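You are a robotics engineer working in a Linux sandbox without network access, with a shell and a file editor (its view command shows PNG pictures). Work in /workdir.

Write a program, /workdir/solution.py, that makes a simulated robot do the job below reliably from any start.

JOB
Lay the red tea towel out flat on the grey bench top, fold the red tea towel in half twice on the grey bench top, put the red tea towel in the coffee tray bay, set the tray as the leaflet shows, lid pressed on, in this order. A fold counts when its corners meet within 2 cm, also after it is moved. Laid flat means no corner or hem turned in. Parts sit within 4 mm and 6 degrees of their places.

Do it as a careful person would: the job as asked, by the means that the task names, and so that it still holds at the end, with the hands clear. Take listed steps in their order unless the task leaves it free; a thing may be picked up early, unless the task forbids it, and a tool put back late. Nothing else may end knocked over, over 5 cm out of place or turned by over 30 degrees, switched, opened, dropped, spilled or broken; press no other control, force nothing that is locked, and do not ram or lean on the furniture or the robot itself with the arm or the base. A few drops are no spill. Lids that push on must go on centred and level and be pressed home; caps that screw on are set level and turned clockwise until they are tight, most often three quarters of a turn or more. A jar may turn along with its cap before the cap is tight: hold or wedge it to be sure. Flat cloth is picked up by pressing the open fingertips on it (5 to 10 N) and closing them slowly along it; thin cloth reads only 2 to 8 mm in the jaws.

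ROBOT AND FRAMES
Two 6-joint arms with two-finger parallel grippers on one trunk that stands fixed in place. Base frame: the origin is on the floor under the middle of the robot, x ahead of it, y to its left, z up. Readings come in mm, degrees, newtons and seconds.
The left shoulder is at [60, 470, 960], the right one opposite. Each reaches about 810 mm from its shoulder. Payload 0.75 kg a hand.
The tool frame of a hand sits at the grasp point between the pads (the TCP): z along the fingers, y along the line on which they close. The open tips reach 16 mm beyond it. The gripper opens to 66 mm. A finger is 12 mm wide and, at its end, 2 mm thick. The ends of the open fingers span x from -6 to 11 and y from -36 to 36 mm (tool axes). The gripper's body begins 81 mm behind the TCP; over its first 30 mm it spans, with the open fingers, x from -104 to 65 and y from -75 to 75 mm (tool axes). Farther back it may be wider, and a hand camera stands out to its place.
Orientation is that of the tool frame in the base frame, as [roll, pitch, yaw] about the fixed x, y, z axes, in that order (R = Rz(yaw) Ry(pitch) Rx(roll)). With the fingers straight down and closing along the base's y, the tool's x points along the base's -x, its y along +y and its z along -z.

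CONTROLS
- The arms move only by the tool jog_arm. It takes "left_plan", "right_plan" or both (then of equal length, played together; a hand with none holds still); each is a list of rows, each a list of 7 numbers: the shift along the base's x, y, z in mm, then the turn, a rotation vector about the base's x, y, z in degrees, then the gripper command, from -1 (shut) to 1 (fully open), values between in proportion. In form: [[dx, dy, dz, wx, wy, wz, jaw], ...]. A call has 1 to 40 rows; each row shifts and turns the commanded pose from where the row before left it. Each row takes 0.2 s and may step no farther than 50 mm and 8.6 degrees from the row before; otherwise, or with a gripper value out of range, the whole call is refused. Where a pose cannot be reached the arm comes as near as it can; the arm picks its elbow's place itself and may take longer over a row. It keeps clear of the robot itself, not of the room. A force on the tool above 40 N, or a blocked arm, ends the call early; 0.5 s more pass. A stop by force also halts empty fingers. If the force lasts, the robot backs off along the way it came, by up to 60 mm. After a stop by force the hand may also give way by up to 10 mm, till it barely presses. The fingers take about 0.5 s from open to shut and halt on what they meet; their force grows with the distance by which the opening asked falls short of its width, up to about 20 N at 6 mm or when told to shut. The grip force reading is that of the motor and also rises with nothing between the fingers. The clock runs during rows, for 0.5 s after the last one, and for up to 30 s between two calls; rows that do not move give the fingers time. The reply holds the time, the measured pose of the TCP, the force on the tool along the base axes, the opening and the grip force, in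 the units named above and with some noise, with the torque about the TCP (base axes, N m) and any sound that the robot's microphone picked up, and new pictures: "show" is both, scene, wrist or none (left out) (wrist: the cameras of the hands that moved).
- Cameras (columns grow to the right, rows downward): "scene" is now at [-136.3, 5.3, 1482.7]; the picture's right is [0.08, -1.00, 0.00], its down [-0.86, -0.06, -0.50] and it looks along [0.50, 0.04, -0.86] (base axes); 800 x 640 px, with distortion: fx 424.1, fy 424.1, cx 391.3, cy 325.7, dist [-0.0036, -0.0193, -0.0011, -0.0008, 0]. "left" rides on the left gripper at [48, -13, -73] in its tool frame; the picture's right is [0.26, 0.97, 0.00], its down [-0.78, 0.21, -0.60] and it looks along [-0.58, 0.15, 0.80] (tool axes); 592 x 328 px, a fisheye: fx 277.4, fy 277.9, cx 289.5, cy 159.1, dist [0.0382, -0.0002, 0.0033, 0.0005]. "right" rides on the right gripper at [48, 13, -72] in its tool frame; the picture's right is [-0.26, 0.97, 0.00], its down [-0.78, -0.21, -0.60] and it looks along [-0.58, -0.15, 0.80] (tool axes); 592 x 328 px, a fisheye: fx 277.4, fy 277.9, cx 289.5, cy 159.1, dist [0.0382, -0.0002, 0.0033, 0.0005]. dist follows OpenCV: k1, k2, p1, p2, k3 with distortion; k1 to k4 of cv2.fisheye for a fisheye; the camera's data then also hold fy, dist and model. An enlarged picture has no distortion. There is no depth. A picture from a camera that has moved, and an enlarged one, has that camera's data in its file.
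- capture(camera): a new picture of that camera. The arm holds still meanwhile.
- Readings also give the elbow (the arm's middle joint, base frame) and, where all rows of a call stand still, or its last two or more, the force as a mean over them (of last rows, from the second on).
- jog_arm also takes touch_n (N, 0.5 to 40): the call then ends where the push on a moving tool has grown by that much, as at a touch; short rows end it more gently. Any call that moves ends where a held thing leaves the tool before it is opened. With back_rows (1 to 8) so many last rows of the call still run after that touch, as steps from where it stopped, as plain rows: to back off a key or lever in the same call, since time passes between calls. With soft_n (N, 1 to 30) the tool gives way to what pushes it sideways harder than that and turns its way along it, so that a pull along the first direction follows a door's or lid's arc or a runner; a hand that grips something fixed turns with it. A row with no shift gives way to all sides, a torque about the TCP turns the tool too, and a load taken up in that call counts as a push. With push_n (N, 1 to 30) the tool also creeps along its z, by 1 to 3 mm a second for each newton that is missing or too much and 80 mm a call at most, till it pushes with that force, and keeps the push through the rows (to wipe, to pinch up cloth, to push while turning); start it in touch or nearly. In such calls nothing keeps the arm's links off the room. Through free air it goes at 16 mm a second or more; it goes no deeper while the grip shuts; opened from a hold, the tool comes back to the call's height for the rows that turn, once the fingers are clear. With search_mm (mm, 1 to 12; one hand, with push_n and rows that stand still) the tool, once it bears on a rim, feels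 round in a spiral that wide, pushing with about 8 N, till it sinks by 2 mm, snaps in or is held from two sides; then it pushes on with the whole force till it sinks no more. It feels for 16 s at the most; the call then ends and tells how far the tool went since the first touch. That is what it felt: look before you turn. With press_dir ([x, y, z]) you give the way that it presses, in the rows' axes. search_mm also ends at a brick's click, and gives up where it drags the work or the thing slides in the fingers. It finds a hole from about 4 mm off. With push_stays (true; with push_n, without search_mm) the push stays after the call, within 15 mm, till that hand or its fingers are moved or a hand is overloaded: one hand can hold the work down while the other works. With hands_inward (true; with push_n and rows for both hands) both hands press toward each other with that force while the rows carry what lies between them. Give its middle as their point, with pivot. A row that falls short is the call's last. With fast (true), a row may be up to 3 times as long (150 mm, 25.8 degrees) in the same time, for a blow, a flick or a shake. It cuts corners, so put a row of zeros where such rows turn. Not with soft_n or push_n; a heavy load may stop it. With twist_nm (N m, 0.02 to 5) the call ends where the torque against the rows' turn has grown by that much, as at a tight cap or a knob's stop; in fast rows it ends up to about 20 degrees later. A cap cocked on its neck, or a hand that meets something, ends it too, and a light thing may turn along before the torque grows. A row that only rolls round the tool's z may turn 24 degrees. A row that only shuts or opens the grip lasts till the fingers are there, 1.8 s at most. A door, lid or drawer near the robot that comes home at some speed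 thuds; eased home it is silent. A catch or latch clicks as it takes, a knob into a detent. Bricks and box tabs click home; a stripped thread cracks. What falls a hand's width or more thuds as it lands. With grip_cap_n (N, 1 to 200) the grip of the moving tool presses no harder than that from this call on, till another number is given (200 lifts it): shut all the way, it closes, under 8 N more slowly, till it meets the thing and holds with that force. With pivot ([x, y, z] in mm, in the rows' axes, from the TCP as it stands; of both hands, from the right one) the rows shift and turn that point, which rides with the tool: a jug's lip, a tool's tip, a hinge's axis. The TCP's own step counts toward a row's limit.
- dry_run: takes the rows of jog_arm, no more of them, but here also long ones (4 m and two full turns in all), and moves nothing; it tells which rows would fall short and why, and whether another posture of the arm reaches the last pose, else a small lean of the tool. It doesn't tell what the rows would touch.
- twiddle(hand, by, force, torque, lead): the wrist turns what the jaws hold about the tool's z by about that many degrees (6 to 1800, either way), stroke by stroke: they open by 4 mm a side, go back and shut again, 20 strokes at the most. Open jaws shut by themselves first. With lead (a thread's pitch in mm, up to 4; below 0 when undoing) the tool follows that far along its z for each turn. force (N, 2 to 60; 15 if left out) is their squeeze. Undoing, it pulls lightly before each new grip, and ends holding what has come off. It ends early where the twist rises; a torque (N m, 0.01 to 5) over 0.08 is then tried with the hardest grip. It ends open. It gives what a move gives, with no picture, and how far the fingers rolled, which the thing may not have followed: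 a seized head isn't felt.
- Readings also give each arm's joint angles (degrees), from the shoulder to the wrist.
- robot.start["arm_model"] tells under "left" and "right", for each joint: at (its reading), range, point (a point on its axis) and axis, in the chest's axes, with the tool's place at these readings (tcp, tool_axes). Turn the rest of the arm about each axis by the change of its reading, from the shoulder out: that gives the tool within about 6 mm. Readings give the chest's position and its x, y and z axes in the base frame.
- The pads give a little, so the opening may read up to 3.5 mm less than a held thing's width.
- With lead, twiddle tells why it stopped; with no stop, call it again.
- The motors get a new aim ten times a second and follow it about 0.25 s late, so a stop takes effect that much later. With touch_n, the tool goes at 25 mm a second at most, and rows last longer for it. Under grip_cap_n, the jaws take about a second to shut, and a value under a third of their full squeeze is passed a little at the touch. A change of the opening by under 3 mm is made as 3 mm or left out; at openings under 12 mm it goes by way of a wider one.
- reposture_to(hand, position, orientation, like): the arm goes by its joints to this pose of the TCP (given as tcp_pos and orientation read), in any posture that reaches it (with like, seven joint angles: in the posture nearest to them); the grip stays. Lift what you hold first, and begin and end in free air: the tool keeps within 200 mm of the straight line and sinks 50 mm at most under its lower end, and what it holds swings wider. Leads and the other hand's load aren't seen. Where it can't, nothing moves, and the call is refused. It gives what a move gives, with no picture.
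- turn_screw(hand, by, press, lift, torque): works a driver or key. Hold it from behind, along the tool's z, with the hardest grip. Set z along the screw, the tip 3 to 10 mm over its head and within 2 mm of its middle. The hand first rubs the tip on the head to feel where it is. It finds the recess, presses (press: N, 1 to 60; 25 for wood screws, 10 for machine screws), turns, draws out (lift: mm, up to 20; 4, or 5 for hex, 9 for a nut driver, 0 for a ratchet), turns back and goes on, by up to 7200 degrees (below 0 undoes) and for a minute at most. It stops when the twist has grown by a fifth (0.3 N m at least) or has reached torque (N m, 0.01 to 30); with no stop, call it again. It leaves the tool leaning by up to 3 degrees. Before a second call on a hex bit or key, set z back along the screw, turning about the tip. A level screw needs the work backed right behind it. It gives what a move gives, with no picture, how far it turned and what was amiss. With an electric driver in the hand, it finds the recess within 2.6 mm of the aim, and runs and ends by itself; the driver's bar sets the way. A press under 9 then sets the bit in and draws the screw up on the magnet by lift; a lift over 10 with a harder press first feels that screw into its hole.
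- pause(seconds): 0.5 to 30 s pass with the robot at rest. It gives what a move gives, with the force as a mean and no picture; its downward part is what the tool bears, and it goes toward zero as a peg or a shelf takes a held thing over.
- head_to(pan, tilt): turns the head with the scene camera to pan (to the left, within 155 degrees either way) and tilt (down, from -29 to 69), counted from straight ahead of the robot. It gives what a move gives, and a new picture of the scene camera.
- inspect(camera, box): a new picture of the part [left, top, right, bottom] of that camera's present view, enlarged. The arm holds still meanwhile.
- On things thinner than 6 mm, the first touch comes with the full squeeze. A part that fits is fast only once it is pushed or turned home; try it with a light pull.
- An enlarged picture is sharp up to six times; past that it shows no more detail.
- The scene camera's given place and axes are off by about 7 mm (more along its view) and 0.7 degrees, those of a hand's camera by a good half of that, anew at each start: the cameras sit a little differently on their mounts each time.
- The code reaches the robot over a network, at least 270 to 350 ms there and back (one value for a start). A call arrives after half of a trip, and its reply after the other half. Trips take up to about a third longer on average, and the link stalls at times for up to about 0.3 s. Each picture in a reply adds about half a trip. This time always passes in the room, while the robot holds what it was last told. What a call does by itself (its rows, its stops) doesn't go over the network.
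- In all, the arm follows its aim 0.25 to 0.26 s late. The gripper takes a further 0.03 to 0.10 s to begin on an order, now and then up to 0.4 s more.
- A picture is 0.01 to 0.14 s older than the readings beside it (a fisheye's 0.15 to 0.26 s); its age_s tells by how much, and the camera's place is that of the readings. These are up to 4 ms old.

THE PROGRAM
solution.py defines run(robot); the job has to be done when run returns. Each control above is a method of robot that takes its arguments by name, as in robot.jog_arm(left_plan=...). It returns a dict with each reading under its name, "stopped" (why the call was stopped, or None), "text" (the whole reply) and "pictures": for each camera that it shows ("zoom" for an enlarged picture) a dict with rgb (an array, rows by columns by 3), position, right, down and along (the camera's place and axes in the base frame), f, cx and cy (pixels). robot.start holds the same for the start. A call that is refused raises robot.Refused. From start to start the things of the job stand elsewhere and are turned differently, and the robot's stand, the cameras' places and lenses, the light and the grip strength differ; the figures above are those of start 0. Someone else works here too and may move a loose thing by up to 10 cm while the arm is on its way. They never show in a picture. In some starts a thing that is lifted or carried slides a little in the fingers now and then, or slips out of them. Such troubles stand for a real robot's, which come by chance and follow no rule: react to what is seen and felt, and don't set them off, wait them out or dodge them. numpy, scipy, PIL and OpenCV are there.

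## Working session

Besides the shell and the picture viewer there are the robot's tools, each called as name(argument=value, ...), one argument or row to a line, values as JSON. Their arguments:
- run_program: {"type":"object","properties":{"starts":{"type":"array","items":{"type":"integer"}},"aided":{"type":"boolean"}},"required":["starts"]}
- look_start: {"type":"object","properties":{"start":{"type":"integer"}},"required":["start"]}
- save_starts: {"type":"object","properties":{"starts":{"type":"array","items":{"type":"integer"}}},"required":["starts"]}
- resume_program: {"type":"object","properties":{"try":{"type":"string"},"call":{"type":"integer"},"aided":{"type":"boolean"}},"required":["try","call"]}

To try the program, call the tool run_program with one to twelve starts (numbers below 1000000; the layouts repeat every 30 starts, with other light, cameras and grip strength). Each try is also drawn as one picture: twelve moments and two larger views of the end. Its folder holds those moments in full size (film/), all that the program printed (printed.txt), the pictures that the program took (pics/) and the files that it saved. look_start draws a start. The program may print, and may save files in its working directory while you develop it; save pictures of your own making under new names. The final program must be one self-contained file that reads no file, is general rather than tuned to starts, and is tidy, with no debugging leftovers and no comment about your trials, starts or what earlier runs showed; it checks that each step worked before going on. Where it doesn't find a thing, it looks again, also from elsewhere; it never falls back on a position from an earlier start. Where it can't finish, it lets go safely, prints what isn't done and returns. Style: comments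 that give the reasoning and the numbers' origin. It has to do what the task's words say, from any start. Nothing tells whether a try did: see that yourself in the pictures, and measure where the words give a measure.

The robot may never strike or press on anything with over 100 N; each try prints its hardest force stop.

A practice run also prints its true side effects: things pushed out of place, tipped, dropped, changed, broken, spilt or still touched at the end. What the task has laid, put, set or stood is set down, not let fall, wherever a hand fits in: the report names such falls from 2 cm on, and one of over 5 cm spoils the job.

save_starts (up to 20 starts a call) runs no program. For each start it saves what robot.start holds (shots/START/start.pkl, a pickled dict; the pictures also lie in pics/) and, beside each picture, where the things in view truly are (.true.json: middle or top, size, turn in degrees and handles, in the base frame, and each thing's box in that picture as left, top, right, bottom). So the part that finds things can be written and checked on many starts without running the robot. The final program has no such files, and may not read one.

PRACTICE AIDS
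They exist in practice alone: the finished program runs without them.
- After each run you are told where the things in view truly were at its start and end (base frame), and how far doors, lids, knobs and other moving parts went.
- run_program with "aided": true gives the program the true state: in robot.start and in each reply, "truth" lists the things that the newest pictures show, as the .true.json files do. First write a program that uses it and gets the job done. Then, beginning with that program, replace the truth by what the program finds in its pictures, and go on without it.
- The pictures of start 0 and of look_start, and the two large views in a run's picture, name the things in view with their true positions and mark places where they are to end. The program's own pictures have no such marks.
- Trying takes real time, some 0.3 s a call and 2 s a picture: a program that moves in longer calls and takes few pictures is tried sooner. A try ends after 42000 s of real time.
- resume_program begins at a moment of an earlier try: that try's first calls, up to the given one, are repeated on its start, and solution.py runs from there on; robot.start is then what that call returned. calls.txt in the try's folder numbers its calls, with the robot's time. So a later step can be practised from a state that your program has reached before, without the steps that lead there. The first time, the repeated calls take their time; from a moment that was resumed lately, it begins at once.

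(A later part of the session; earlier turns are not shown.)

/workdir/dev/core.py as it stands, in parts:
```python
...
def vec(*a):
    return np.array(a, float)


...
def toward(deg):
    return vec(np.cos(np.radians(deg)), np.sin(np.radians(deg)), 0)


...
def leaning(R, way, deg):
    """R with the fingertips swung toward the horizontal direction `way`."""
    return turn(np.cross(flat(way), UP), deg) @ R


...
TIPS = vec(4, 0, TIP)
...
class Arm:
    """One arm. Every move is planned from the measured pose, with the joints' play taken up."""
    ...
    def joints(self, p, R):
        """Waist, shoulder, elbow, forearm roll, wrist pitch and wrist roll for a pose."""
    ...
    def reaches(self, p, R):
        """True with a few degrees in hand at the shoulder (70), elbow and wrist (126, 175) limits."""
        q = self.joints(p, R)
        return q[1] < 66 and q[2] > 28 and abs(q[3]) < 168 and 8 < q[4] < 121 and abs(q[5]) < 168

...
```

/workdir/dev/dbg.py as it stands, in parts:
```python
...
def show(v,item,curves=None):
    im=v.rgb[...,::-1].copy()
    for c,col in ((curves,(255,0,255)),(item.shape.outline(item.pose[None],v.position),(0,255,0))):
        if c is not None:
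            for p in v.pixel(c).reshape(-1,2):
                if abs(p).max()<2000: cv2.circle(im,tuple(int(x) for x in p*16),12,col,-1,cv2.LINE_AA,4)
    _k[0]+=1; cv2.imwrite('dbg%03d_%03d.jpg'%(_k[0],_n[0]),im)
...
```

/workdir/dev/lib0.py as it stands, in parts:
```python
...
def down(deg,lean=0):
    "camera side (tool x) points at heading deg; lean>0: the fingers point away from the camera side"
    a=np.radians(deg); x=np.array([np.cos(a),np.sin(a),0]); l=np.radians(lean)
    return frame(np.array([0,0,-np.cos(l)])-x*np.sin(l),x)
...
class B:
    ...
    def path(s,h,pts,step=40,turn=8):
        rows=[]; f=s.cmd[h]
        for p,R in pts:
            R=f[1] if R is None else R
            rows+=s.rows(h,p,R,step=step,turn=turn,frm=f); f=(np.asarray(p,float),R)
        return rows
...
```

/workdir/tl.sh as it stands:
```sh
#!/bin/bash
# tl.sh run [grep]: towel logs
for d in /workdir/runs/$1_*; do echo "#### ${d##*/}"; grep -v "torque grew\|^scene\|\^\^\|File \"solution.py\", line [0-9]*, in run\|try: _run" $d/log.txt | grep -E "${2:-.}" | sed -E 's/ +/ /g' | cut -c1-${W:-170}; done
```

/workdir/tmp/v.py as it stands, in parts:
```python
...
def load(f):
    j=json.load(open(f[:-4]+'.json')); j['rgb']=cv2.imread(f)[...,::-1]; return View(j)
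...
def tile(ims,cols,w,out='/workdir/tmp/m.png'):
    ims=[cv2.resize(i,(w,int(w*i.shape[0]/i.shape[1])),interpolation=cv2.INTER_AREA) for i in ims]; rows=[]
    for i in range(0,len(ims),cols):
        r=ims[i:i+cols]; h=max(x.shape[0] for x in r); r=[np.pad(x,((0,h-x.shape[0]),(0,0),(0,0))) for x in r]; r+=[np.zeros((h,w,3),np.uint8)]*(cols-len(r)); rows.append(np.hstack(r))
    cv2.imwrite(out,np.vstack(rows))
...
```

```bash
cd /workdir; cat tmp/lc.py tmp/v.py; ls runs/164_start35/pics | head -5; grep -n "FILM" -A4 runs/164_start35/log.txt | tail -12; sed -n 1,3p runs/164_start35/calls.txt; for r in 144 148 149; do ./tl.sh $r "FOLD1"; done
```

```text
# lc.py cols RUNsS:call,call ... the picture taken by that call number (or the last one before it)
exec(open('/workdir/tmp/v.py').read())
import re
ims=[]; cols=int(sys.argv[1]); w=min(1500//cols,600)
for a in sys.argv[2:]:
    d,ps=a.split(':'); D=glob.glob('/workdir/runs/'+(d.replace('s','_start') if 's' in d else d+'_*'))[0]
    F=sorted(glob.glob(D+'/pics/*.png'),key=lambda f:int(f.split('/')[-1].split('_')[0])); F=[f for f in F if not f.split('/')[-1].startswith('000')]
    C=[int(l.split()[0].strip(':.')) for l in open(D+'/calls.txt') if re.search('capture|inspect|head_to',l)]
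    C=C[-len(F):]
    for p in ps.split(','):
        k=max(i for i,c in enumerate(C) if c<=int(p)); f=F[k]; im=cv2.imread(f)
        if im.shape[1]==592: im=im[:,90:500]
        im=cv2.resize(im,(w,int(w*.8)),interpolation=cv2.INTER_AREA)
        im=(255*(im/255.)**.8).astype(np.uint8); cv2.putText(im,'%s c%d %s'%(d,C[k],f.split('/')[-1][:-4]),(3,14),0,.45,(0,255,255),1); ims.append(im)
tile(ims,cols,w)
import json,glob,pickle,time,sys
src=''.join(open('/workdir/dev/'+f).read()+'\n' for f in ('core.py','fit.py','things.py','see.py')); L=print
exec(src); np.set_printoptions(precision=1,suppress=True,linewidth=170)
def load(f):
    j=json.load(open(f[:-4]+'.json')); j['rgb']=cv2.imread(f)[...,::-1]; return View(j)
def draw(v,chains,im=None,col=(0,255,0),k=1):
    im=cv2.resize(v.rgb[...,::-1].copy(),None,fx=k,fy=k,interpolation=cv2.INTER_CUBIC) if im is None else im
    for p in np.nan_to_num(v.pixel(chains).reshape(-1,2)): cv2.circle(im,tuple(int(x) for x in ((p+.5)*k-.5)*16),16,col,-1,cv2.LINE_AA,4)
    return im
def tile(ims,cols,w,out='/workdir/tmp/m.png'):
    ims=[cv2.resize(i,(w,int(w*i.shape[0]/i.shape[1])),interpolation=cv2.INTER_AREA) for i in ims]; rows=[]
    for i in range(0,len(ims),cols):
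        r=ims[i:i+cols]; h=max(x.shape[0] for x in r); r=[np.pad(x,((0,h-x.shape[0]),(0,0),(0,0))) for x in r]; r+=[np.zeros((h,w,3),np.uint8)]*(cols-len(r)); rows.append(np.hstack(r))
    cv2.imwrite(out,np.vstack(rows))
SH={'espresso cup':CUP,'sugar pot':POT,'milk flask':FLASK,'sugar pot lid':LID}
000_left.json
000_left.png
000_right.json
000_right.png
000_scene.json
47:221 FILM 32.9 16.5 -0.0 -0.4 0.11 w30 | 20.3 17.2 -1.1 0.5 -0.06 w30 |
48:222 FILM 33.5 13.8 -0.3 -0.2 0.20 w21 | 20.7 13.2 -1.2 0.4 0.13 w21 |
49:223 FILM 33.6 13.1 0.1 -0.2 0.12 w18 | 21.1 14.6 -1.5 0.6 0.05 w17 |
50:224 FILM 34.1 13.0 0.2 -0.2 0.08 w15 | 21.5 15.7 -1.3 1.1 0.06 w15 |
51:225 FILM 34.6 13.1 -0.1 -0.0 0.02 w13 | 21.9 15.5 -1.0 1.0 0.08 w13 |
52:226 FILM 36.1 9.6 0.1 -0.3 -0.03 w2 | 23.4 15.1 -0.6 1.1 0.02 w3 |
53-     HOLD l d17 w 1.0 f 29 (18 -18 -13)
54-     HOLD r d17 w 2.6 f 2 (-1 -0 0)
55-   PINCH l 33.0 17.0 -0.5 1.0 10.0 99 36.1 9.6 0.1 -0.3 -0.03 1
56-   PINCH r 22.0 17.0 0.5 1.0 10.0 99 23.4 15.1 -0.6 1.1 0.02 1
1 4.4 s jog_arm
2 5.8 s head_to
3 7.8 s inspect
#### 144_start1
44 FOLD1 t=397 465,197,2 459,-201,3 445,-203,1 464,192,1 top 18 open 0.52 GAP 5.0 14.0
#### 148_start1
 strip=first_fold(bot,site,sheet); pf(bot,'FOLD1')
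#### 149_start1
58 FOLD1 t=430 444,210,2 483,-185,3 473,-193,1 444,200,1 top 24 open 0.51 GAP 10.0 13.0
```

```bash
cd /workdir; cat > tmp/s2.py <<'E'
import sys; sys.path.insert(0,'tmp')
from scan import *
H=[r for r in S if r['held']]
for a,b in ((0,1.05),(1.05,1.45),(1.45,1.75),(1.75,1.95),(1.95,2.15),(2.15,9)):
    G=[r for r in H if a<r['w']<=b]; bt=[r['bite'] for r in G if 'bite' in r]; B=[r['B'] for r in G if 'B' in r]; K=[r['kink'] for r in G if 'kink' in r]
    print(a,b,len(G),'side>=284: %d/%d'%(sum(x[4]>=284 for x in bt),len(bt)),'B61 %d/%d'%(sum(b[1]>=158 for b in B),len(B)),'kink %d/%d'%(sum(k>=6 for k in K),len(K)))
for name,f in (('up',lambda c:c[2]>=9),('mid',lambda c:-6<c[2]<9),('low',lambda c:c[2]<=-6)):
    G=[r for r in H if r['c'] and f(r['c'][0])]; bt=[r['bite'] for r in G if 'bite' in r]; B=[r['B'] for r in G if 'B' in r]; K=[r['kink'] for r in G if 'kink' in r]
    print(name,len(G),'side>=284: %d/%d'%(sum(x[4]>=284 for x in bt),len(bt)),'B61 %d/%d'%(sum(b[1]>=158 for b in B),len(B)),'kink %d/%d'%(sum(k>=6 for k in K),len(K)))
E
python3 tmp/s2.py; ./tl.sh 164 "SHEET" | awk '{print $NF}' | tr '\n' ' '
```

```text
0 1.05 11 side>=284: 8/11 B61 3/8 kink 2/11
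1.05 1.45 32 side>=284: 19/30 B61 13/22 kink 9/30
1.45 1.75 31 side>=284: 18/24 B61 10/15 kink 8/24
1.75 1.95 46 side>=284: 26/42 B61 22/29 kink 9/42
1.95 2.15 21 side>=284: 11/19 B61 8/11 kink 4/19
2.15 9 19 side>=284: 4/16 B61 7/11 kink 11/16
up 86 side>=284: 64/76 B61 34/54 kink 16/76
mid 36 side>=284: 17/35 B61 17/22 kink 18/35
low 37 side>=284: 5/30 B61 12/20 kink 9/30
164_start32 0.99 0.93 0.88 0.95 164_start34 0.87 1.00 0.97 1.00 1.00 0.94 0.89 0.99 164_start35 0.86 0.98 0.98 0.73 0.72 0.98 0.99 164_start36 0.77 0.98 1.00 1.00 1.00 0.66 1.00 0.99 164_start37 0.92 0.97 1.00 0.98 0.92 0.99 1.00 0.98 1.00 0.95 164_start39 0.99 0.97 0.96 1.00 0.70 0.98 0.98 164_start43 0.98 0.98 0.98 1.00 1.00 0.99 164_start47 0.86 0.99 0.99 0.87 0.97 1.00 0.99 164_start53 0.98 0.98 0.97 0.98 0.96 0.99 0.98 0.98 164_start55 0.81 0.94 0.99 0.99 0.98 164_start56 0.98 1.00 0.95 0.88 0.98 1.00 1.00 1.00 0.98 164_start57 0.92 0.97 1.00 0.89 0.99 0.98 1.00 0.99 0.99 0.99 
```

```bash
cd /workdir; cat > tmp/film.py <<'E'
exec(open('/workdir/tmp/v.py').read())
ims=[]
for a in sys.argv[1:]:
    s,side=a[:-1],{'l':'left','r':'right'}[a[-1]]
    F=sorted(glob.glob('/workdir/runs/164_start%s/pics/*.png'%s),key=lambda f:int(f.split('/')[-1].split('_')[0]))
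    K=''.join(f.split('_')[-1][0] for f in F)
    i=K.index('lr'*7) if 'lr'*7 in K else K.index('rl'*7)
    n=0
    while K[i+2*n:i+2*n+2] in('lr','rl'): n+=1
    G=[f for f in F[i:i+2*n] if side in f]
    z=[json.load(open(f[:-4]+'.json'))['position'][2] for f in G]; k=int(np.argmin(np.convolve(z,np.ones(6),'valid'))); G=G[k:k+7]
    for f in G:
        im=cv2.imread(f)[70:270,190:400]; im=(255*(im/255.)**.6).astype(np.uint8); ims.append(im)
tile(ims,7,214)
E
python3 tmp/film.py 35l 35r 32l 32r 37l 55r
```

```text
Traceback (most recent call last):
  File "/workdir/tmp/film.py", line 7, in <module>
    i=K.index('lr'*7) if 'lr'*7 in K else K.index('rl'*7)
                                          ~~~~~~~^^^^^^^^
ValueError: substring not found
```

View /workdir/tmp/m.png

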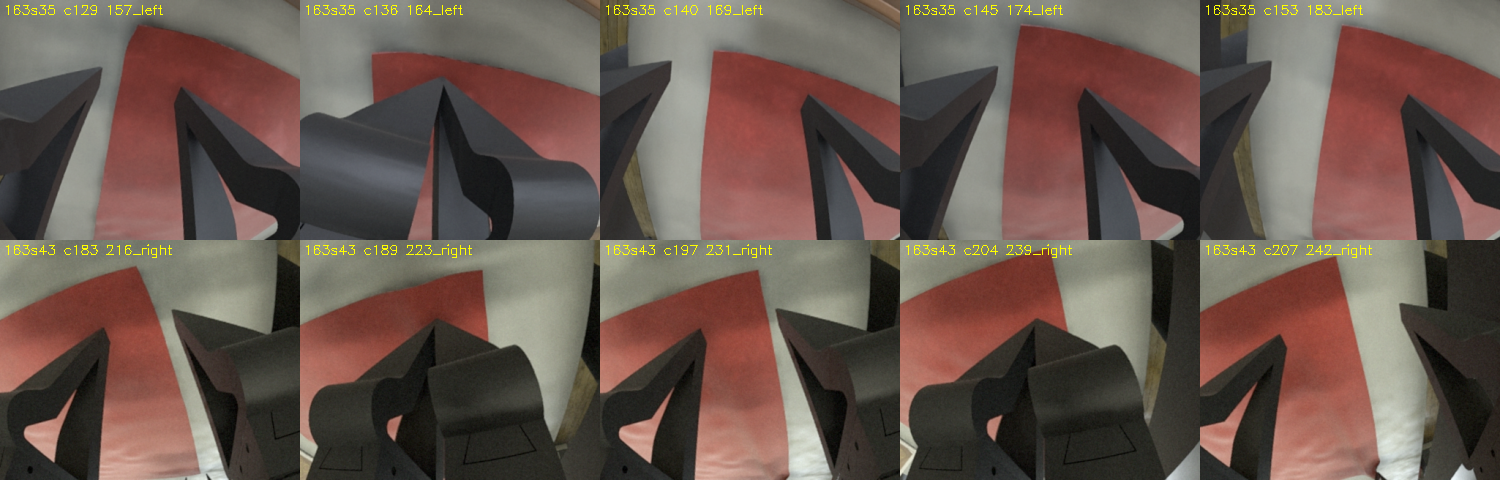

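```bash
cd /workdir; for s in 32 34 35 36 37 39 43 47 53 55 56 57; do echo $s $(ls runs/164_start$s/pics/*.png | wc -l) $(ls runs/164_start$s/pics/*.png | sed -n 4p | xargs basename) $(grep -m1 FILM runs/164_start$s/log.txt | cut -d' ' -f1) $(wc -l < runs/164_start$s/calls.txt); done
```

```text
32 186 002_scene.png 443 577
34 205 002_scene.png 191 575
35 198 002_scene.png 221 565
36 198 002_scene.png 149 547
37 212 002_scene.png 176 585
39 210 002_scene.png 133 603
43 176 002_scene.png 148 460
47 200 002_scene.png 159 568
53 216 002_scene.png 237 576
55 215 002_scene.png 456 604
56 218 002_scene.png 173 600
57 231 002_scene.png 276 633
```

```bash
cd /workdir; for s in 32 34 35 36 37 39 43 47 53 55 56 57; do ls runs/164_start$s/pics/*.png | xargs -n1 basename | sort -n | sed -E 's/[0-9]+_(.).*/\1/' | tr -d '\n' | grep -oE "[lr]{26,}" | head -2| sed "s/^/$s /"; done; ls runs/164_start32/pics/*.png | xargs -n1 basename | sort -n | sed 's/.png//' | sed -n 118,150p | tr '\n' ' '; grep -cE "capture|inspect|head_to" runs/164_start32/calls.txt
```

```text
47 llrrlrlrllrrlrlrlrlrlrlrlrlrllll
56 llrrlrlrllrrlrlrlrlrlrlrlrlrllllllll
441_left 446_left 453_left 456_zoom 461_zoom 466_scene 467_zoom 469_left 470_left 471_right 472_right 481_left 485_right 489_left 489_right 490_left 490_right 492_left 492_right 493_left 493_right 494_left 494_right 495_left 495_right 497_left 498_right 500_left 501_left 506_left 513_left 515_zoom 519_left 171
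```

```bash
cd /workdir; cat > tmp/film.py <<'E'
exec(open('/workdir/tmp/v.py').read())
import os
ims=[]
for a in sys.argv[1:]:
    s,side=a[:-1],{'l':'left','r':'right'}[a[-1]]
    F=sorted(glob.glob('/workdir/runs/164_start%s/pics/*_%s.png'%(s,side)),key=lambda f:int(f.split('/')[-1].split('_')[0]))[1:]
    k=[i for i,f in enumerate(F) if os.path.exists(f.replace('right','left')) and os.path.exists(f.replace('left','right'))][0]
    for f in F[k:k+7]:
        im=cv2.imread(f)[60:240,195:385]; im=(255*(im/255.)**.6).astype(np.uint8); ims.append(im)
tile(ims,7,214)
E
python3 tmp/film.py 35l 35r 32l 32r 37l 55r
```

```text
(no output)
```

View /workdir/tmp/m.png

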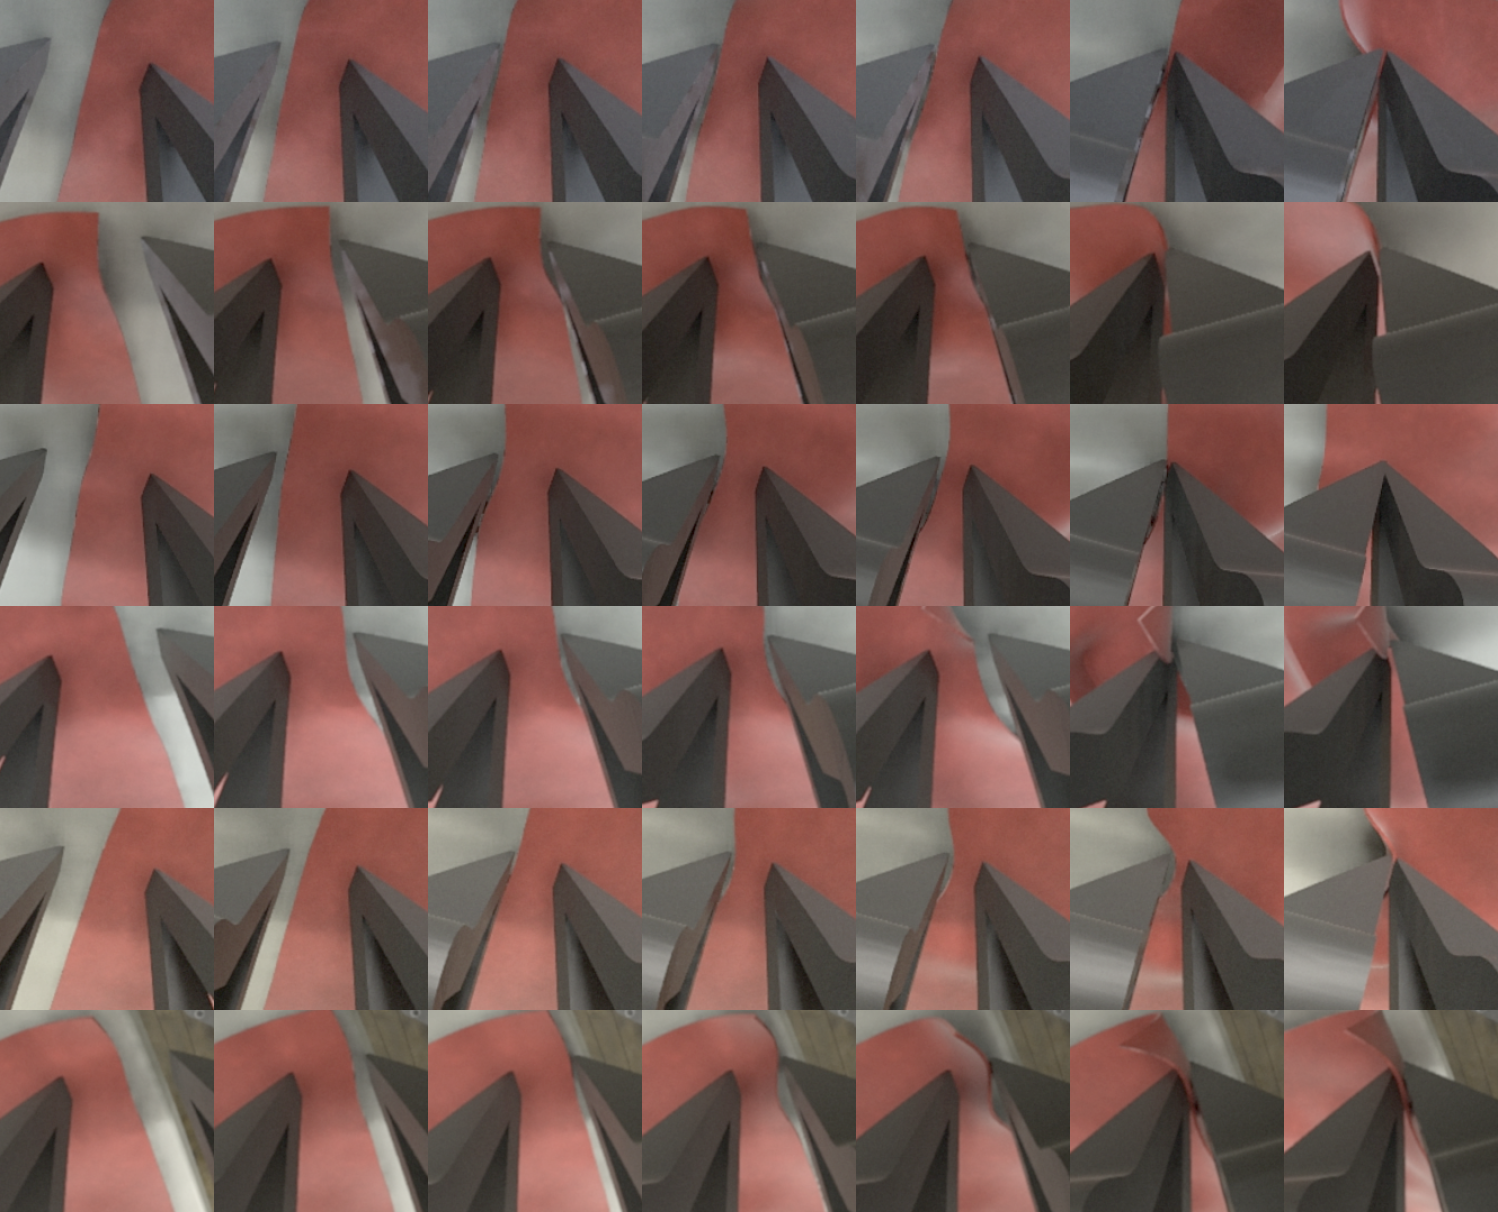

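```bash
cd /workdir; cat > tmp/s2.py <<'E'
import sys; sys.path.insert(0,'tmp')
from scan import *
for r in S: r['up']=r['held'] and bool(r['c']) and r['c'][0][2]>=9; r['skid']=r['eA']-r['along']; r['drag']=r['eD']-r['depth']; r['R']=int(r['retry']); r['L']=int(r['arm']=='l'); r['zz']=r['z0'] or 0
for k,e in (('skid',(-9,1.5,3.5,6,9,30)),('drag',(-30,-13,-9,-4,0,20)),('R',(-1,0,1)),('L',(-1,0,1)),('depth',(0,18,22,30)),('along',(0,28,39,70)),('roll',(-9,-.7,.1,.9,1.5,9)),('push',(0,6,11)),('n',(0,2,6,99)),('tq',(-1,-.08,-.02,.03,.08,1)),('zz',(-1,1,4,50))):
    print(k,*['(%g) %d/%d'%(b,sum(r['up'] for r in S if a<r[k]<=b),sum(a<r[k]<=b for r in S)) for a,b in zip(e,e[1:])])
for sw in (0,1):
  for R in (0,1):
    for a in 'lr':
      G=[r for r in S if r['sweep']==sw and r['R']==R and r['arm']==a]; print(sw,R,a,sum(r['up'] for r in G),len(G))
E
python3 tmp/s2.py; python3 tmp/film.py 34r 43r 43l 56r 36l 47r
```

```text
skid (1.5) 15/43 (3.5) 16/47 (6) 25/61 (9) 16/42 (30) 14/23
drag (-13) 19/42 (-9) 18/36 (-4) 19/63 (0) 17/43 (20) 13/32
R (0) 64/160 (1) 22/56
L (0) 51/106 (1) 35/110
depth (18) 26/75 (22) 25/71 (30) 35/70
along (28) 28/66 (39) 30/67 (70) 28/83
roll (-0.7) 9/31 (0.1) 32/58 (0.9) 17/47 (1.5) 19/55 (9) 9/25
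push (6) 40/99 (11) 46/117
n (2) 36/98 (6) 41/94 (99) 9/24
tq (-0.08) 3/15 (-0.02) 19/54 (0.03) 34/76 (0.08) 26/51 (1) 4/20
zz (1) 67/157 (4) 8/30 (50) 11/29
0 0 l 13 32
0 0 r 21 39
0 1 l 8 18
0 1 r 5 12
1 0 l 12 48
1 0 r 18 41
1 1 l 2 12
1 1 r 7 14
```

View /workdir/tmp/m.png

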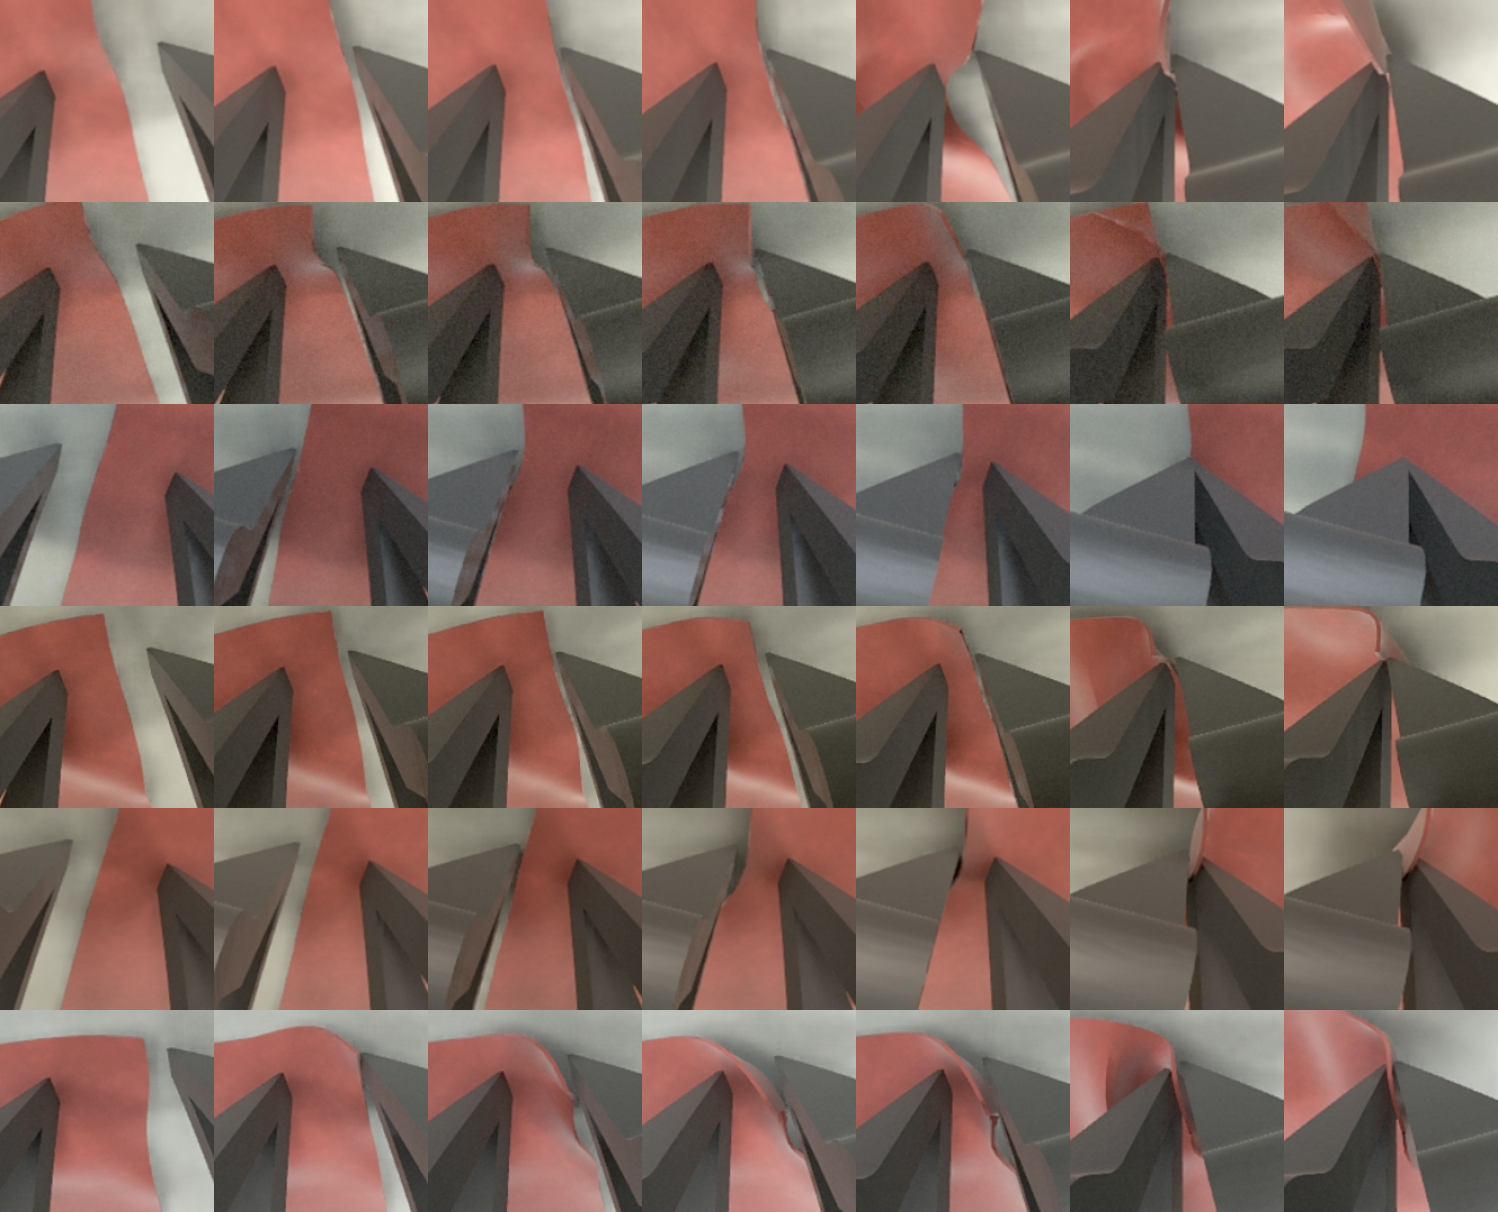

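```bash
cd /workdir
W=150 ./tl.sh 163 "FOLD1|SLEWED|HOLD l d(27|29|31|34|36)|r s[0-9]+ z[0-9]+ B[0-9]+$|FOLD2|SHOVED|held t|down t| in t|BAY UV" | sed -E 's/ t=[0-9]+.* top/ top/; s/open [0-9.]+//' | head -150
```

```text
#### 163_start35
 STOP 135 stopped in row 4 (left hand): the held thing left the tool; the commanded pose is now the measured o
 STOP 213 stopped in row 6 (left hand): the held thing left the tool; the commanded pose is now the measured o
296 FOLD1 top 13  GAP 7.0 16.0
308 SLEWED top 12  GAP 6.0 13.0
 HOLD l d27 w 2.5 f 5
352 | l s45 z57 B201 | r s44 z54 B202
357 | l s20 z24 B197 | r s21 z25 B193
364 FOLD2 UV (0 0 1) (3 10 11) (6 4 12) (-5 -1 12) top 28 MAX 14
375 SHOVED UV (0 0 1) (1 9 11) (5 5 12) (-5 -1 12) top 25 MAX 14
 HOLD l d34 w 5.0 f 7
393 held top 36  GAP 6.0 11.0 13.0
395 down top 84  GAP 6.0 15.0 19.0
397 down top 80  GAP 6.0 13.0 27.0
399 in top 51  GAP 6.0 15.0 26.0
405 BAY UV (0 0 11) (-5 25 15) (1 23 14) (-8 10 20) top 28 MAX 26
#### 163_start36
212 FOLD1 top 19  GAP 12.0 44.0
224 SLEWED top 19  GAP 12.0 44.0
 HOLD l d27 w 2.5 f 5
268 | l s46 z56 B199 | r s46 z55 B210
273 | l s21 z26 B193 | r s19 z25 B196
280 FOLD2 UV (3 -2 5) (-35 -23 11) (0 0 1) (-17 -12 6) top 43 MAX 44
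291 SHOVED UV (3 -3 5) (-35 -24 11) (0 0 1) (-18 -13 6) top 33 MAX 43
 HOLD l d34 w 2.8 f 30
307 held top 48  GAP 6.0 19.0 44.0
309 down top 86  GAP 7.0 14.0 44.0
311 down top 85  GAP 9.0 10.0 42.0
313 in top 55  GAP 10.0 12.0 44.0
319 BAY UV (-10 -6 10) (-38 -21 16) (0 0 7) (-35 -13 12) top 46 MAX 44
#### 163_start37
361 FOLD1 top 17  GAP 11.0 21.0
373 SLEWED top 16  GAP 12.0 17.0
 STOP 387 stopped in row 5 (left hand): the held thing left the tool; the commanded pose is now the measured o
 HOLD l d27 w 0.0 f 26
 HOLD l d31 w 3.1 f 8
430 | l s46 z58 B199 | r s45 z56 B201
435 | l s20 z25 B194 | r s19 z25 B193
442 FOLD2 UV (-1 3 5) (0 0 1) (-13 -13 1) (-4 1 6) top 36 MAX 20
453 SHOVED UV (-1 4 5) (0 0 1) (-14 -11 1) (-5 1 7) top 35 MAX 20
 HOLD l d34 w 3.6 f 33
472 held top 36  GAP 5.0 6.0 20.0
474 down top 85  GAP 7.0 9.0 23.0
476 down top 85  GAP 7.0 11.0 24.0
478 in top 59  GAP 8.0 13.0 24.0
484 BAY UV (0 0 22) (0 -11 28) (-13 -14 35) (-7 0 24) top 47 MAX 23
#### 163_start43
 STOP 137 stopped in row 5 (right hand): the held thing left the tool; the commanded pose is now the measured 
 STOP 187 stopped in row 5 (right hand): the held thing left the tool; the commanded pose is now the measured 
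#### 163_start49
 STOP 103 stopped in row 5 (right hand): the held thing left the tool; the commanded pose is now the measured 
 STOP 123 stopped in row 3 (left hand): the held thing left the tool; the commanded pose is now the measured o
 STOP 275 stopped in row 14 (left hand): the held thing left the tool; the commanded pose is now the measured 
302 FOLD1 top 15  GAP 5.0 19.0
314 SLEWED top 14  GAP 7.0 19.0
 HOLD l d27 w 2.5 f 20
358 | l s47 z54 B200 | r s46 z56 B199
363 | l s20 z25 B192 | r s20 z24 B194
370 FOLD2 UV (0 0 1) (-15 25 6) (7 17 3) (-17 9 12) top 24 MAX 29
381 SHOVED UV (0 0 1) (-15 24 6) (7 17 3) (-18 8 12) top 24 MAX 29
#### 163_start50
 STOP 201 stopped in row 5 (right hand): the held thing left the tool; the commanded pose is now the measured 
294 FOLD1 top 24  GAP 32.0 72.0
306 SLEWED top 24  GAP 33.0 74.0
 HOLD l d27 w 3.5 f 9 (-41 -20 -4)
351 | l s46 z55 B188 | r s46 z55 B198
356 | l s20 z26 B176 | r s19 z25 B185
363 FOLD2 UV (42 -36 4) (0 0 3) (39 -56 9) (43 -69 5) top 55 MAX 81
374 SHOVED UV (43 -33 4) (0 0 3) (37 -56 8) (45 -67 5) top 58 MAX 81
 HOLD l d34 w 3.5 f 10
391 held top 56  GAP 14.0 25.0 80.0
393 down top 87  GAP 14.0 25.0 83.0
395 down top 85  GAP 14.0 27.0 82.0
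397 in top 58  GAP 13.0 27.0 84.0
403 BAY UV (35 -42 10) (0 0 9) (26 -67 14) (32 -78 11) top 57 MAX 84
#### 163_start51
 STOP 224 stopped in row 6 (right hand): the held thing left the tool; the commanded pose is now the measured 
261 FOLD1 top 32  GAP 43.0 51.0
273 SLEWED top 31  GAP 42.0 52.0
 HOLD l d27 w 2.2 f 11
317 | l s47 z59 B171 | r s44 z61 B173
322 | l s19 z25 B165 | r s20 z24 B166
329 FOLD2 UV (0 0 1) (-165 138 11) (-5 40 4) (-17 35 4) top 27 MAX 216
340 SHOVED UV (0 0 1) (-162 144 1) (-6 39 4) (-18 34 4) top 31 MAX 217
 HOLD l d34 w 0.0 f 25 (11 -7 -23)
576 FOLD1 top 21  GAP 14.0 22.0
588 SLEWED top 20  GAP 14.0 23.0
 HOLD l d27 w 2.2 f 4
631 | l s46 z60 B183 | r s44 z60 B180
636 | l s18 z24 B181 | r s20 z26 B176
643 FOLD2 UV (7 13 6) (-18 7 13) (0 0 3) (-12 7 16) top 18 MAX 27
654 SHOVED UV (6 12 6) (-18 7 13) (0 0 3) (-13 6 16) top 18 MAX 25
 HOLD l d34 w 4.1 f 8
670 held top 49  GAP 5.0 14.0 25.0
672 down top 83  GAP 4.0 17.0 24.0
674 down top 85  GAP 10.0 20.0 24.0
676 in top 50  GAP 9.0 19.0 20.0
682 BAY UV (0 0 13) (-15 4 24) (-4 -13 26) (-19 -2 18) top 29 MAX 20
#### 163_start53
 STOP 138 stopped in row 5 (left hand): the held thing left the tool; the commanded pose is now the measured o
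228 FOLD1 top 18  GAP 5.0 9.0
240 SLEWED top 18  GAP 5.0 11.0
 HOLD l d27 w 2.5 f 11
284 | l s44 z55 B199 | r s46 z55 B196
289 | l s20 z25 B197 | r s20 z25 B192
296 FOLD2 UV (0 0 1) (-13 -4 6) (1 -5 5) (-2 -9 1) top 21 MAX 14
307 SHOVED UV (0 0 1) (-17 -5 6) (-2 -5 6) (-1 -10 1) top 21 MAX 18
 HOLD l d34 w 4.0 f 9
326 held top 42  GAP 6.0 7.0 20.0
328 down top 87  GAP 9.0 10.0 26.0
330 down top 88  GAP 5.0 15.0 28.0
332 in top 65  GAP 4.0 13.0 28.0
338 BAY UV (0 0 7) (-26 8 12) (-11 6 12) (-2 -3 8) top 35 MAX 28
#### 163_start54
 STOP 105 stopped in row 4 (left hand): the held thing left the tool; the commanded pose is now the measured o
 STOP 285 stopped in row 6 (left hand): the held thing left the tool; the commanded pose is now the measured o
 STOP 333 stopped in row 5 (right hand): the held thing left the tool; the commanded pose is now the measured 
375 FOLD1 top 12  GAP 4.0 7.0
387 SLEWED top 12  GAP 3.0 6.0
 HOLD l d27 w 1.9 f 28
430 | l s45 z55 B199 | r s46 z57 B197
435 | l s19 z25 B192 | r s17 z25 B185
442 FOLD2 UV (0 0 1) (-54 10 39) (7 8 3) (-1 3 3) top 39 MAX 71
453 SHOVED UV (0 0 1) (-57 9 38) (6 9 3) (-1 3 3) top 38 MAX 72
 HOLD l d34 w 3.5 f 29
471 held top 51  GAP 4.0 8.0 81.0
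473 down top 87  GAP 3.0 8.0 17.0
475 down top 88  GAP 4.0 10.0 18.0
477 in top 55  GAP 4.0 7.0 15.0
483 BAY UV (12 -8 20) (0 0 18) (15 1 18) (13 -5 20) top 39 MAX 15
#### 163_start55
245 FOLD1 top 10  GAP 2.0 7.0
257 SLEWED top 10  GAP 2.0 5.0
 HOLD l d27 w 2.0 f 33
303 | l s45 z57 B200 | r s46 z55 B198
308 | l s20 z23 B198 | r s18 z25 B196
315 FOLD2 UV (3 2 2) (8 9 6) (5 9 7) (0 0 1) top 18 MAX 13
326 SHOVED UV (3 2 2) (7 9 5) (4 9 7) (0 0 1) top 17 MAX 12
 HOLD l d34 w 2.4 f 21
345 held top 37  GAP 4.0 4.0 13.0
347 down top 80  GAP 3.0 5.0 13.0
349 down top 83  GAP 2.0 3.0 13.0
351 in top 45  GAP 3.0 4.0 13.0
357 BAY UV (1 2 9) (6 11 11) (2 11 13) (0 0 7) top 29 MAX 13
#### 163_start56
214 FOLD1 top 19  GAP 6.0 23.0
226 SLEWED top 19  GAP 6.0 22.0
 HOLD l d27 w 2.1 f 26
270 | l s44 z56 B192 | r s47 z55 B191
275 | l s19 z25 B187 | r s20 z26 B181
```

```bash
cd /workdir; cat > tmp/s3.py <<'E'
import glob,re,numpy as np
np.set_printoptions(precision=0,suppress=True,linewidth=170)
for d in sorted(glob.glob('runs/163_*')):
    Ls=open(d+'/log.txt').read().split('\n'); o=[]
    for i,l in enumerate(Ls):
        f=lambda l:sum(np.array(x.split(),float) for x in re.findall(r'\[(.*?)\]',l))
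        if ' l shift' in l and ' r shift' in Ls[i+1]: o.append('P%s%s'%(f(l),f(Ls[i+1])))
        if 'scoop shift' in l: o.append('K%s S%s %s'%(f([x for x in Ls[:i] if ' l shift' in x][-1]),f(l),l.split()[-1]))
        if 'in jaws' in l: o.append(' '.join(l.split()[2:4]))
    print(d[-2:],re.sub(r'[. ]+',' ',' '.join(o[-4:])))
E
python3 tmp/s3.py; grep -n "class Ridge" -A22 dev/*.py runs/149*/solution.py 2>/dev/null | head -30; grep -n "def first_fold" -B32 -A22 dev/fold_tent.py | head -10
```

```text
35 P[7 5 ][11 -1 ] P[6 4 ][11 -0 ] K[ 8 11 ] S[10 9 ] 744 23 17
36 P[-2 14 ][ 1 11 ] P[-3 15 ][-4 11 ] K[-2 16 ] S[-8 27 ] 744 17 19
37 P[-6 1 ][-3 -2 ] P[-3 2 ][-6 -1 ] K[2 2 ] S[-13 24 ] 748 23 17
43 P[6 6 ][12 4 ] P[8 7 ][12 6 ]
49 P[-13 -1 ][-11 11 ] P[-8 -2 ][-7 8 ] K[-11 -1 ] S[-48 6 ] 735 21 16
50 P[16 7 ][18 5 ] P[15 7 ][18 6 ] K[18 5 ] S[-7 15 ] 742 25 18
51 P[-4 10 ][-1 11 ] P[-6 10 ][ 1 12 ] K[-2 16 ] S[-6 11 ] 740 22 14
53 P[15 13 ][14 5 ] P[14 11 ][16 7 ] K[14 16 ] S[ 6 30 ] 745 19 17
54 P[-2 -2 ][-4 -7 ] P[-3 -5 ][-2 -5 ] K[-2 -1 ] S[ 3 -4 ] 749 16 19
55 P[-2 2 ][-5 13 ] P[1 2 ][-3 17 ] K[-2 2 ] S[-26 14 ] 737 21 14
56 P[ 1 -17 ][ 1 -16 ] K[ -5 -18 ] S[-17 -7 ] 742 24 19
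57 P[-3 -6 ][-3 -7 ] P[-1 -5 ][-2 -5 ] K[-5 -4 ] S[-4 -1 ] 747 24 18
runs/149_start1/solution.py:788:class Ridge(Hem):
runs/149_start1/solution.py-789-    """Where to pinch up the line that halves the cloth: `along` mm in from where that line meets the edge."""
runs/149_start1/solution.py-790-
runs/149_start1/solution.py-791-    eye, sweep, push, width = 85, 0, 11, 50
runs/149_start1/solution.py-792-    spot = property(lambda self: self.corner + self.along * self.leg)
runs/149_start1/solution.py-793-
runs/149_start1/solution.py-794-    def __init__(self, end, into, across, length, along=22):
runs/149_start1/solution.py-795-        super().__init__(end, into, across, along)
runs/149_start1/solution.py-796-        self.half = int(length / 2)
runs/149_start1/solution.py-797-
runs/149_start1/solution.py-798-    def align(self, view, reach, level=lambda p: BENCH + 2):
runs/149_start1/solution.py-799-        def profile(origin, way, across, length):
runs/149_start1/solution.py-800-            band = grid(origin, way, across, length, 15)
runs/149_start1/solution.py-801-            return sample(view, votes(view), band + np.multiply.outer(level(band), UP)).sum(1).cumsum()
runs/149_start1/solution.py-802-        across = profile(self.corner + 50 * self.leg, self.inward, self.leg, self.half + reach)
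runs/149_start1/solution.py-803-        along = profile(self.corner, self.leg, self.inward, reach)
runs/149_start1/solution.py-804-        ends = np.argmin(across[:3 * reach]) - reach, np.argmax(across[-3 * reach:]) + 1 - 2 * reach
runs/149_start1/solution.py-805-        shift = np.mean(ends) * self.inward + (np.argmin(along) - reach) * self.leg; L('      ends',ends)
runs/149_start1/solution.py-806-        self.corner, self.shift = self.corner + shift, self.shift + shift
runs/149_start1/solution.py-807-        return shift
runs/149_start1/solution.py-808-
runs/149_start1/solution.py-809-
runs/149_start1/solution.py-810-def creases(view, points):
12-
13-def come_down(bot, pair, corners, ahead, lean, steps, reach=20):
14-    """Bring each hand toward its corner by steps of (mm short, height), aiming anew by its own camera between them."""
15-    Rs = {arm: pair.pose(arm, at_height(corner.corner, BENCH + 22), ahead, lean)[1] for arm, corner in corners.items()}
16-    for k, (short, height) in enumerate(steps):
17-        if k:
18-            L('   aim',*[corner.align(arm.look(), reach)[:2] for arm, corner in corners.items()])
19-        bot.move({arm: [(at_height(corner.grasp - short * toward(ahead), BENCH + height) - Rs[arm] @ TIPS, Rs[arm])]
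20-                  for arm, corner in corners.items()}, step=9)
21-        keep(*corners)
```

```bash
cd /workdir; python3 tmp/lc.py 4 163s55:283,286,289,292,300,305,229,230; cat > tmp/k.py <<'E'
exec(open('/workdir/tmp/v.py').read())
class B: now={'left_gripper_width':66,'right_gripper_width':66}
A=[Arm(B,'left'),Arm(B,'right')]
for cam in (1,-1):
  for a in A:
    for tag,x,y,z,side,lean in (('corner',386,175*a.side,765,0,45),('corner',386,175*a.side+87,765,0,45),('entry',386,-150 if a.side>0 else -30,765,28,45),('entry',386,-150 if a.side>0 else 80,765,15,45),('hold',386,175*a.side,785,28,-10),('hang',234,175*a.side+87,1025,0,15),('lay',560,175*a.side+87,760,0,25),('foot',285,175*a.side+87,875,0,-21),('foot',285,175*a.side-20,875,0,-21),('end',450,175*a.side+87,765,0,-35),('end',450,175*a.side-20,765,0,-35)):
        R=leaning(leaning(down(90*a.side*cam),-a.side*toward(90),side),vec(1,0,0),lean); p=vec(x,y,z)-R@TIPS
        print(cam,a.name[0],tag,y,a.joints(p,R).round(),a.reaches(p,R))
E
python3 tmp/k.py
```

```text
1 l corner 175 [-60.  32. 121.  89.  38. -50.] True
1 l corner 262 [-51.  26. 137. 112.  36. -67.] True
1 l entry -150 [-70.  62.  57.  62.  29. -16.] True
1 l entry -150 [-73.  73.  31.  46.  53.   2.] False
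1 l hold 175 [-29.  30. 106. -42.  46.  89.] True
1 l hang 262 [-61. -22. 117.  13.  78.  27.] True
1 l lay 262 [-27.  39.  92.  24.  28.  43.] True
1 l foot 262 [-35.  12. 112. -12.  74.  60.] True
1 l foot 155 [-47.  23.  94. -15.  78.  49.] True
1 l end 262 [-22.  57.  58. -13.  97.  70.] True
1 l end 155 [-32.  78.  17. -19. 115.  55.] False
1 r corner -175 [ 60.  32. 121. -89.  38.  50.] True
1 r corner -88 [ 66.  40. 102. -72.  43.  34.] True
1 r entry -30 [  61.   39.  110. -131.   25.   85.] True
1 r entry 80 [ 70.  55.  69. -62.  39.  19.] True
1 r hold -175 [ 29.  30. 106.  42.  46. -89.] True
1 r hang -88 [ 73.   9.  84. -14.  83. -16.] True
1 r lay -88 [ 43.  57.  55. -22.  51. -35.] True
1 r foot -88 [ 52.  32.  79.  17.  83. -42.] True
1 r foot -195 [ 43.  18. 102.  14.  76. -53.] True
1 r end -88 [ 37.  80.  12.  22. 116. -48.] False
1 r end -195 [ 28.  66.  41.  16. 104. -62.] True
-1 l corner 175 [-59.  31. 123.  91.  37. 129.] True
-1 l corner 262 [-50.  25. 138. 114.  36. 112.] True
-1 l entry -150 [-70.  61.  59.  64.  28. 161.] True
-1 l entry -150 [-72.  70.  37.  48.  50. 179.] False
-1 l hold 175 [-28.  30. 107. -42.  46. -89.] True
-1 l hang 262 [ -60.  -23.  118.   13.   78. -152.] True
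-1 l lay 262 [ -27.   39.   93.   24.   27. -136.] True
-1 l foot 262 [ -34.   11.  113.  -12.   74. -119.] True
-1 l foot 155 [ -46.   22.   96.  -15.   78. -131.] True
-1 l end 262 [ -22.   57.   59.  -12.   97. -109.] True
-1 l end 155 [ -31.   73.   26.  -19.  111. -123.] False
-1 r corner -175 [  59.   31.  123.  -91.   37. -129.] True
-1 r corner -88 [  65.   39.  104.  -73.   42. -145.] True
-1 r entry -30 [  60.   39.  111. -134.   26.  -93.] True
-1 r entry 80 [  70.   54.   72.  -63.   38. -160.] True
-1 r hold -175 [ 28.  30. 107.  42.  46.  89.] True
-1 r hang -88 [ 73.   7.  86. -14.  82. 164.] True
-1 r lay -88 [ 43.  56.  58. -22.  49. 145.] True
-1 r foot -88 [ 51.  31.  81.  16.  82. 137.] True
-1 r foot -195 [ 42.  17. 103.  14.  76. 126.] True
-1 r end -88 [ 36.  80.  12.  22. 116. 131.] False
-1 r end -195 [ 28.  64.  44.  16. 103. 117.] True
```

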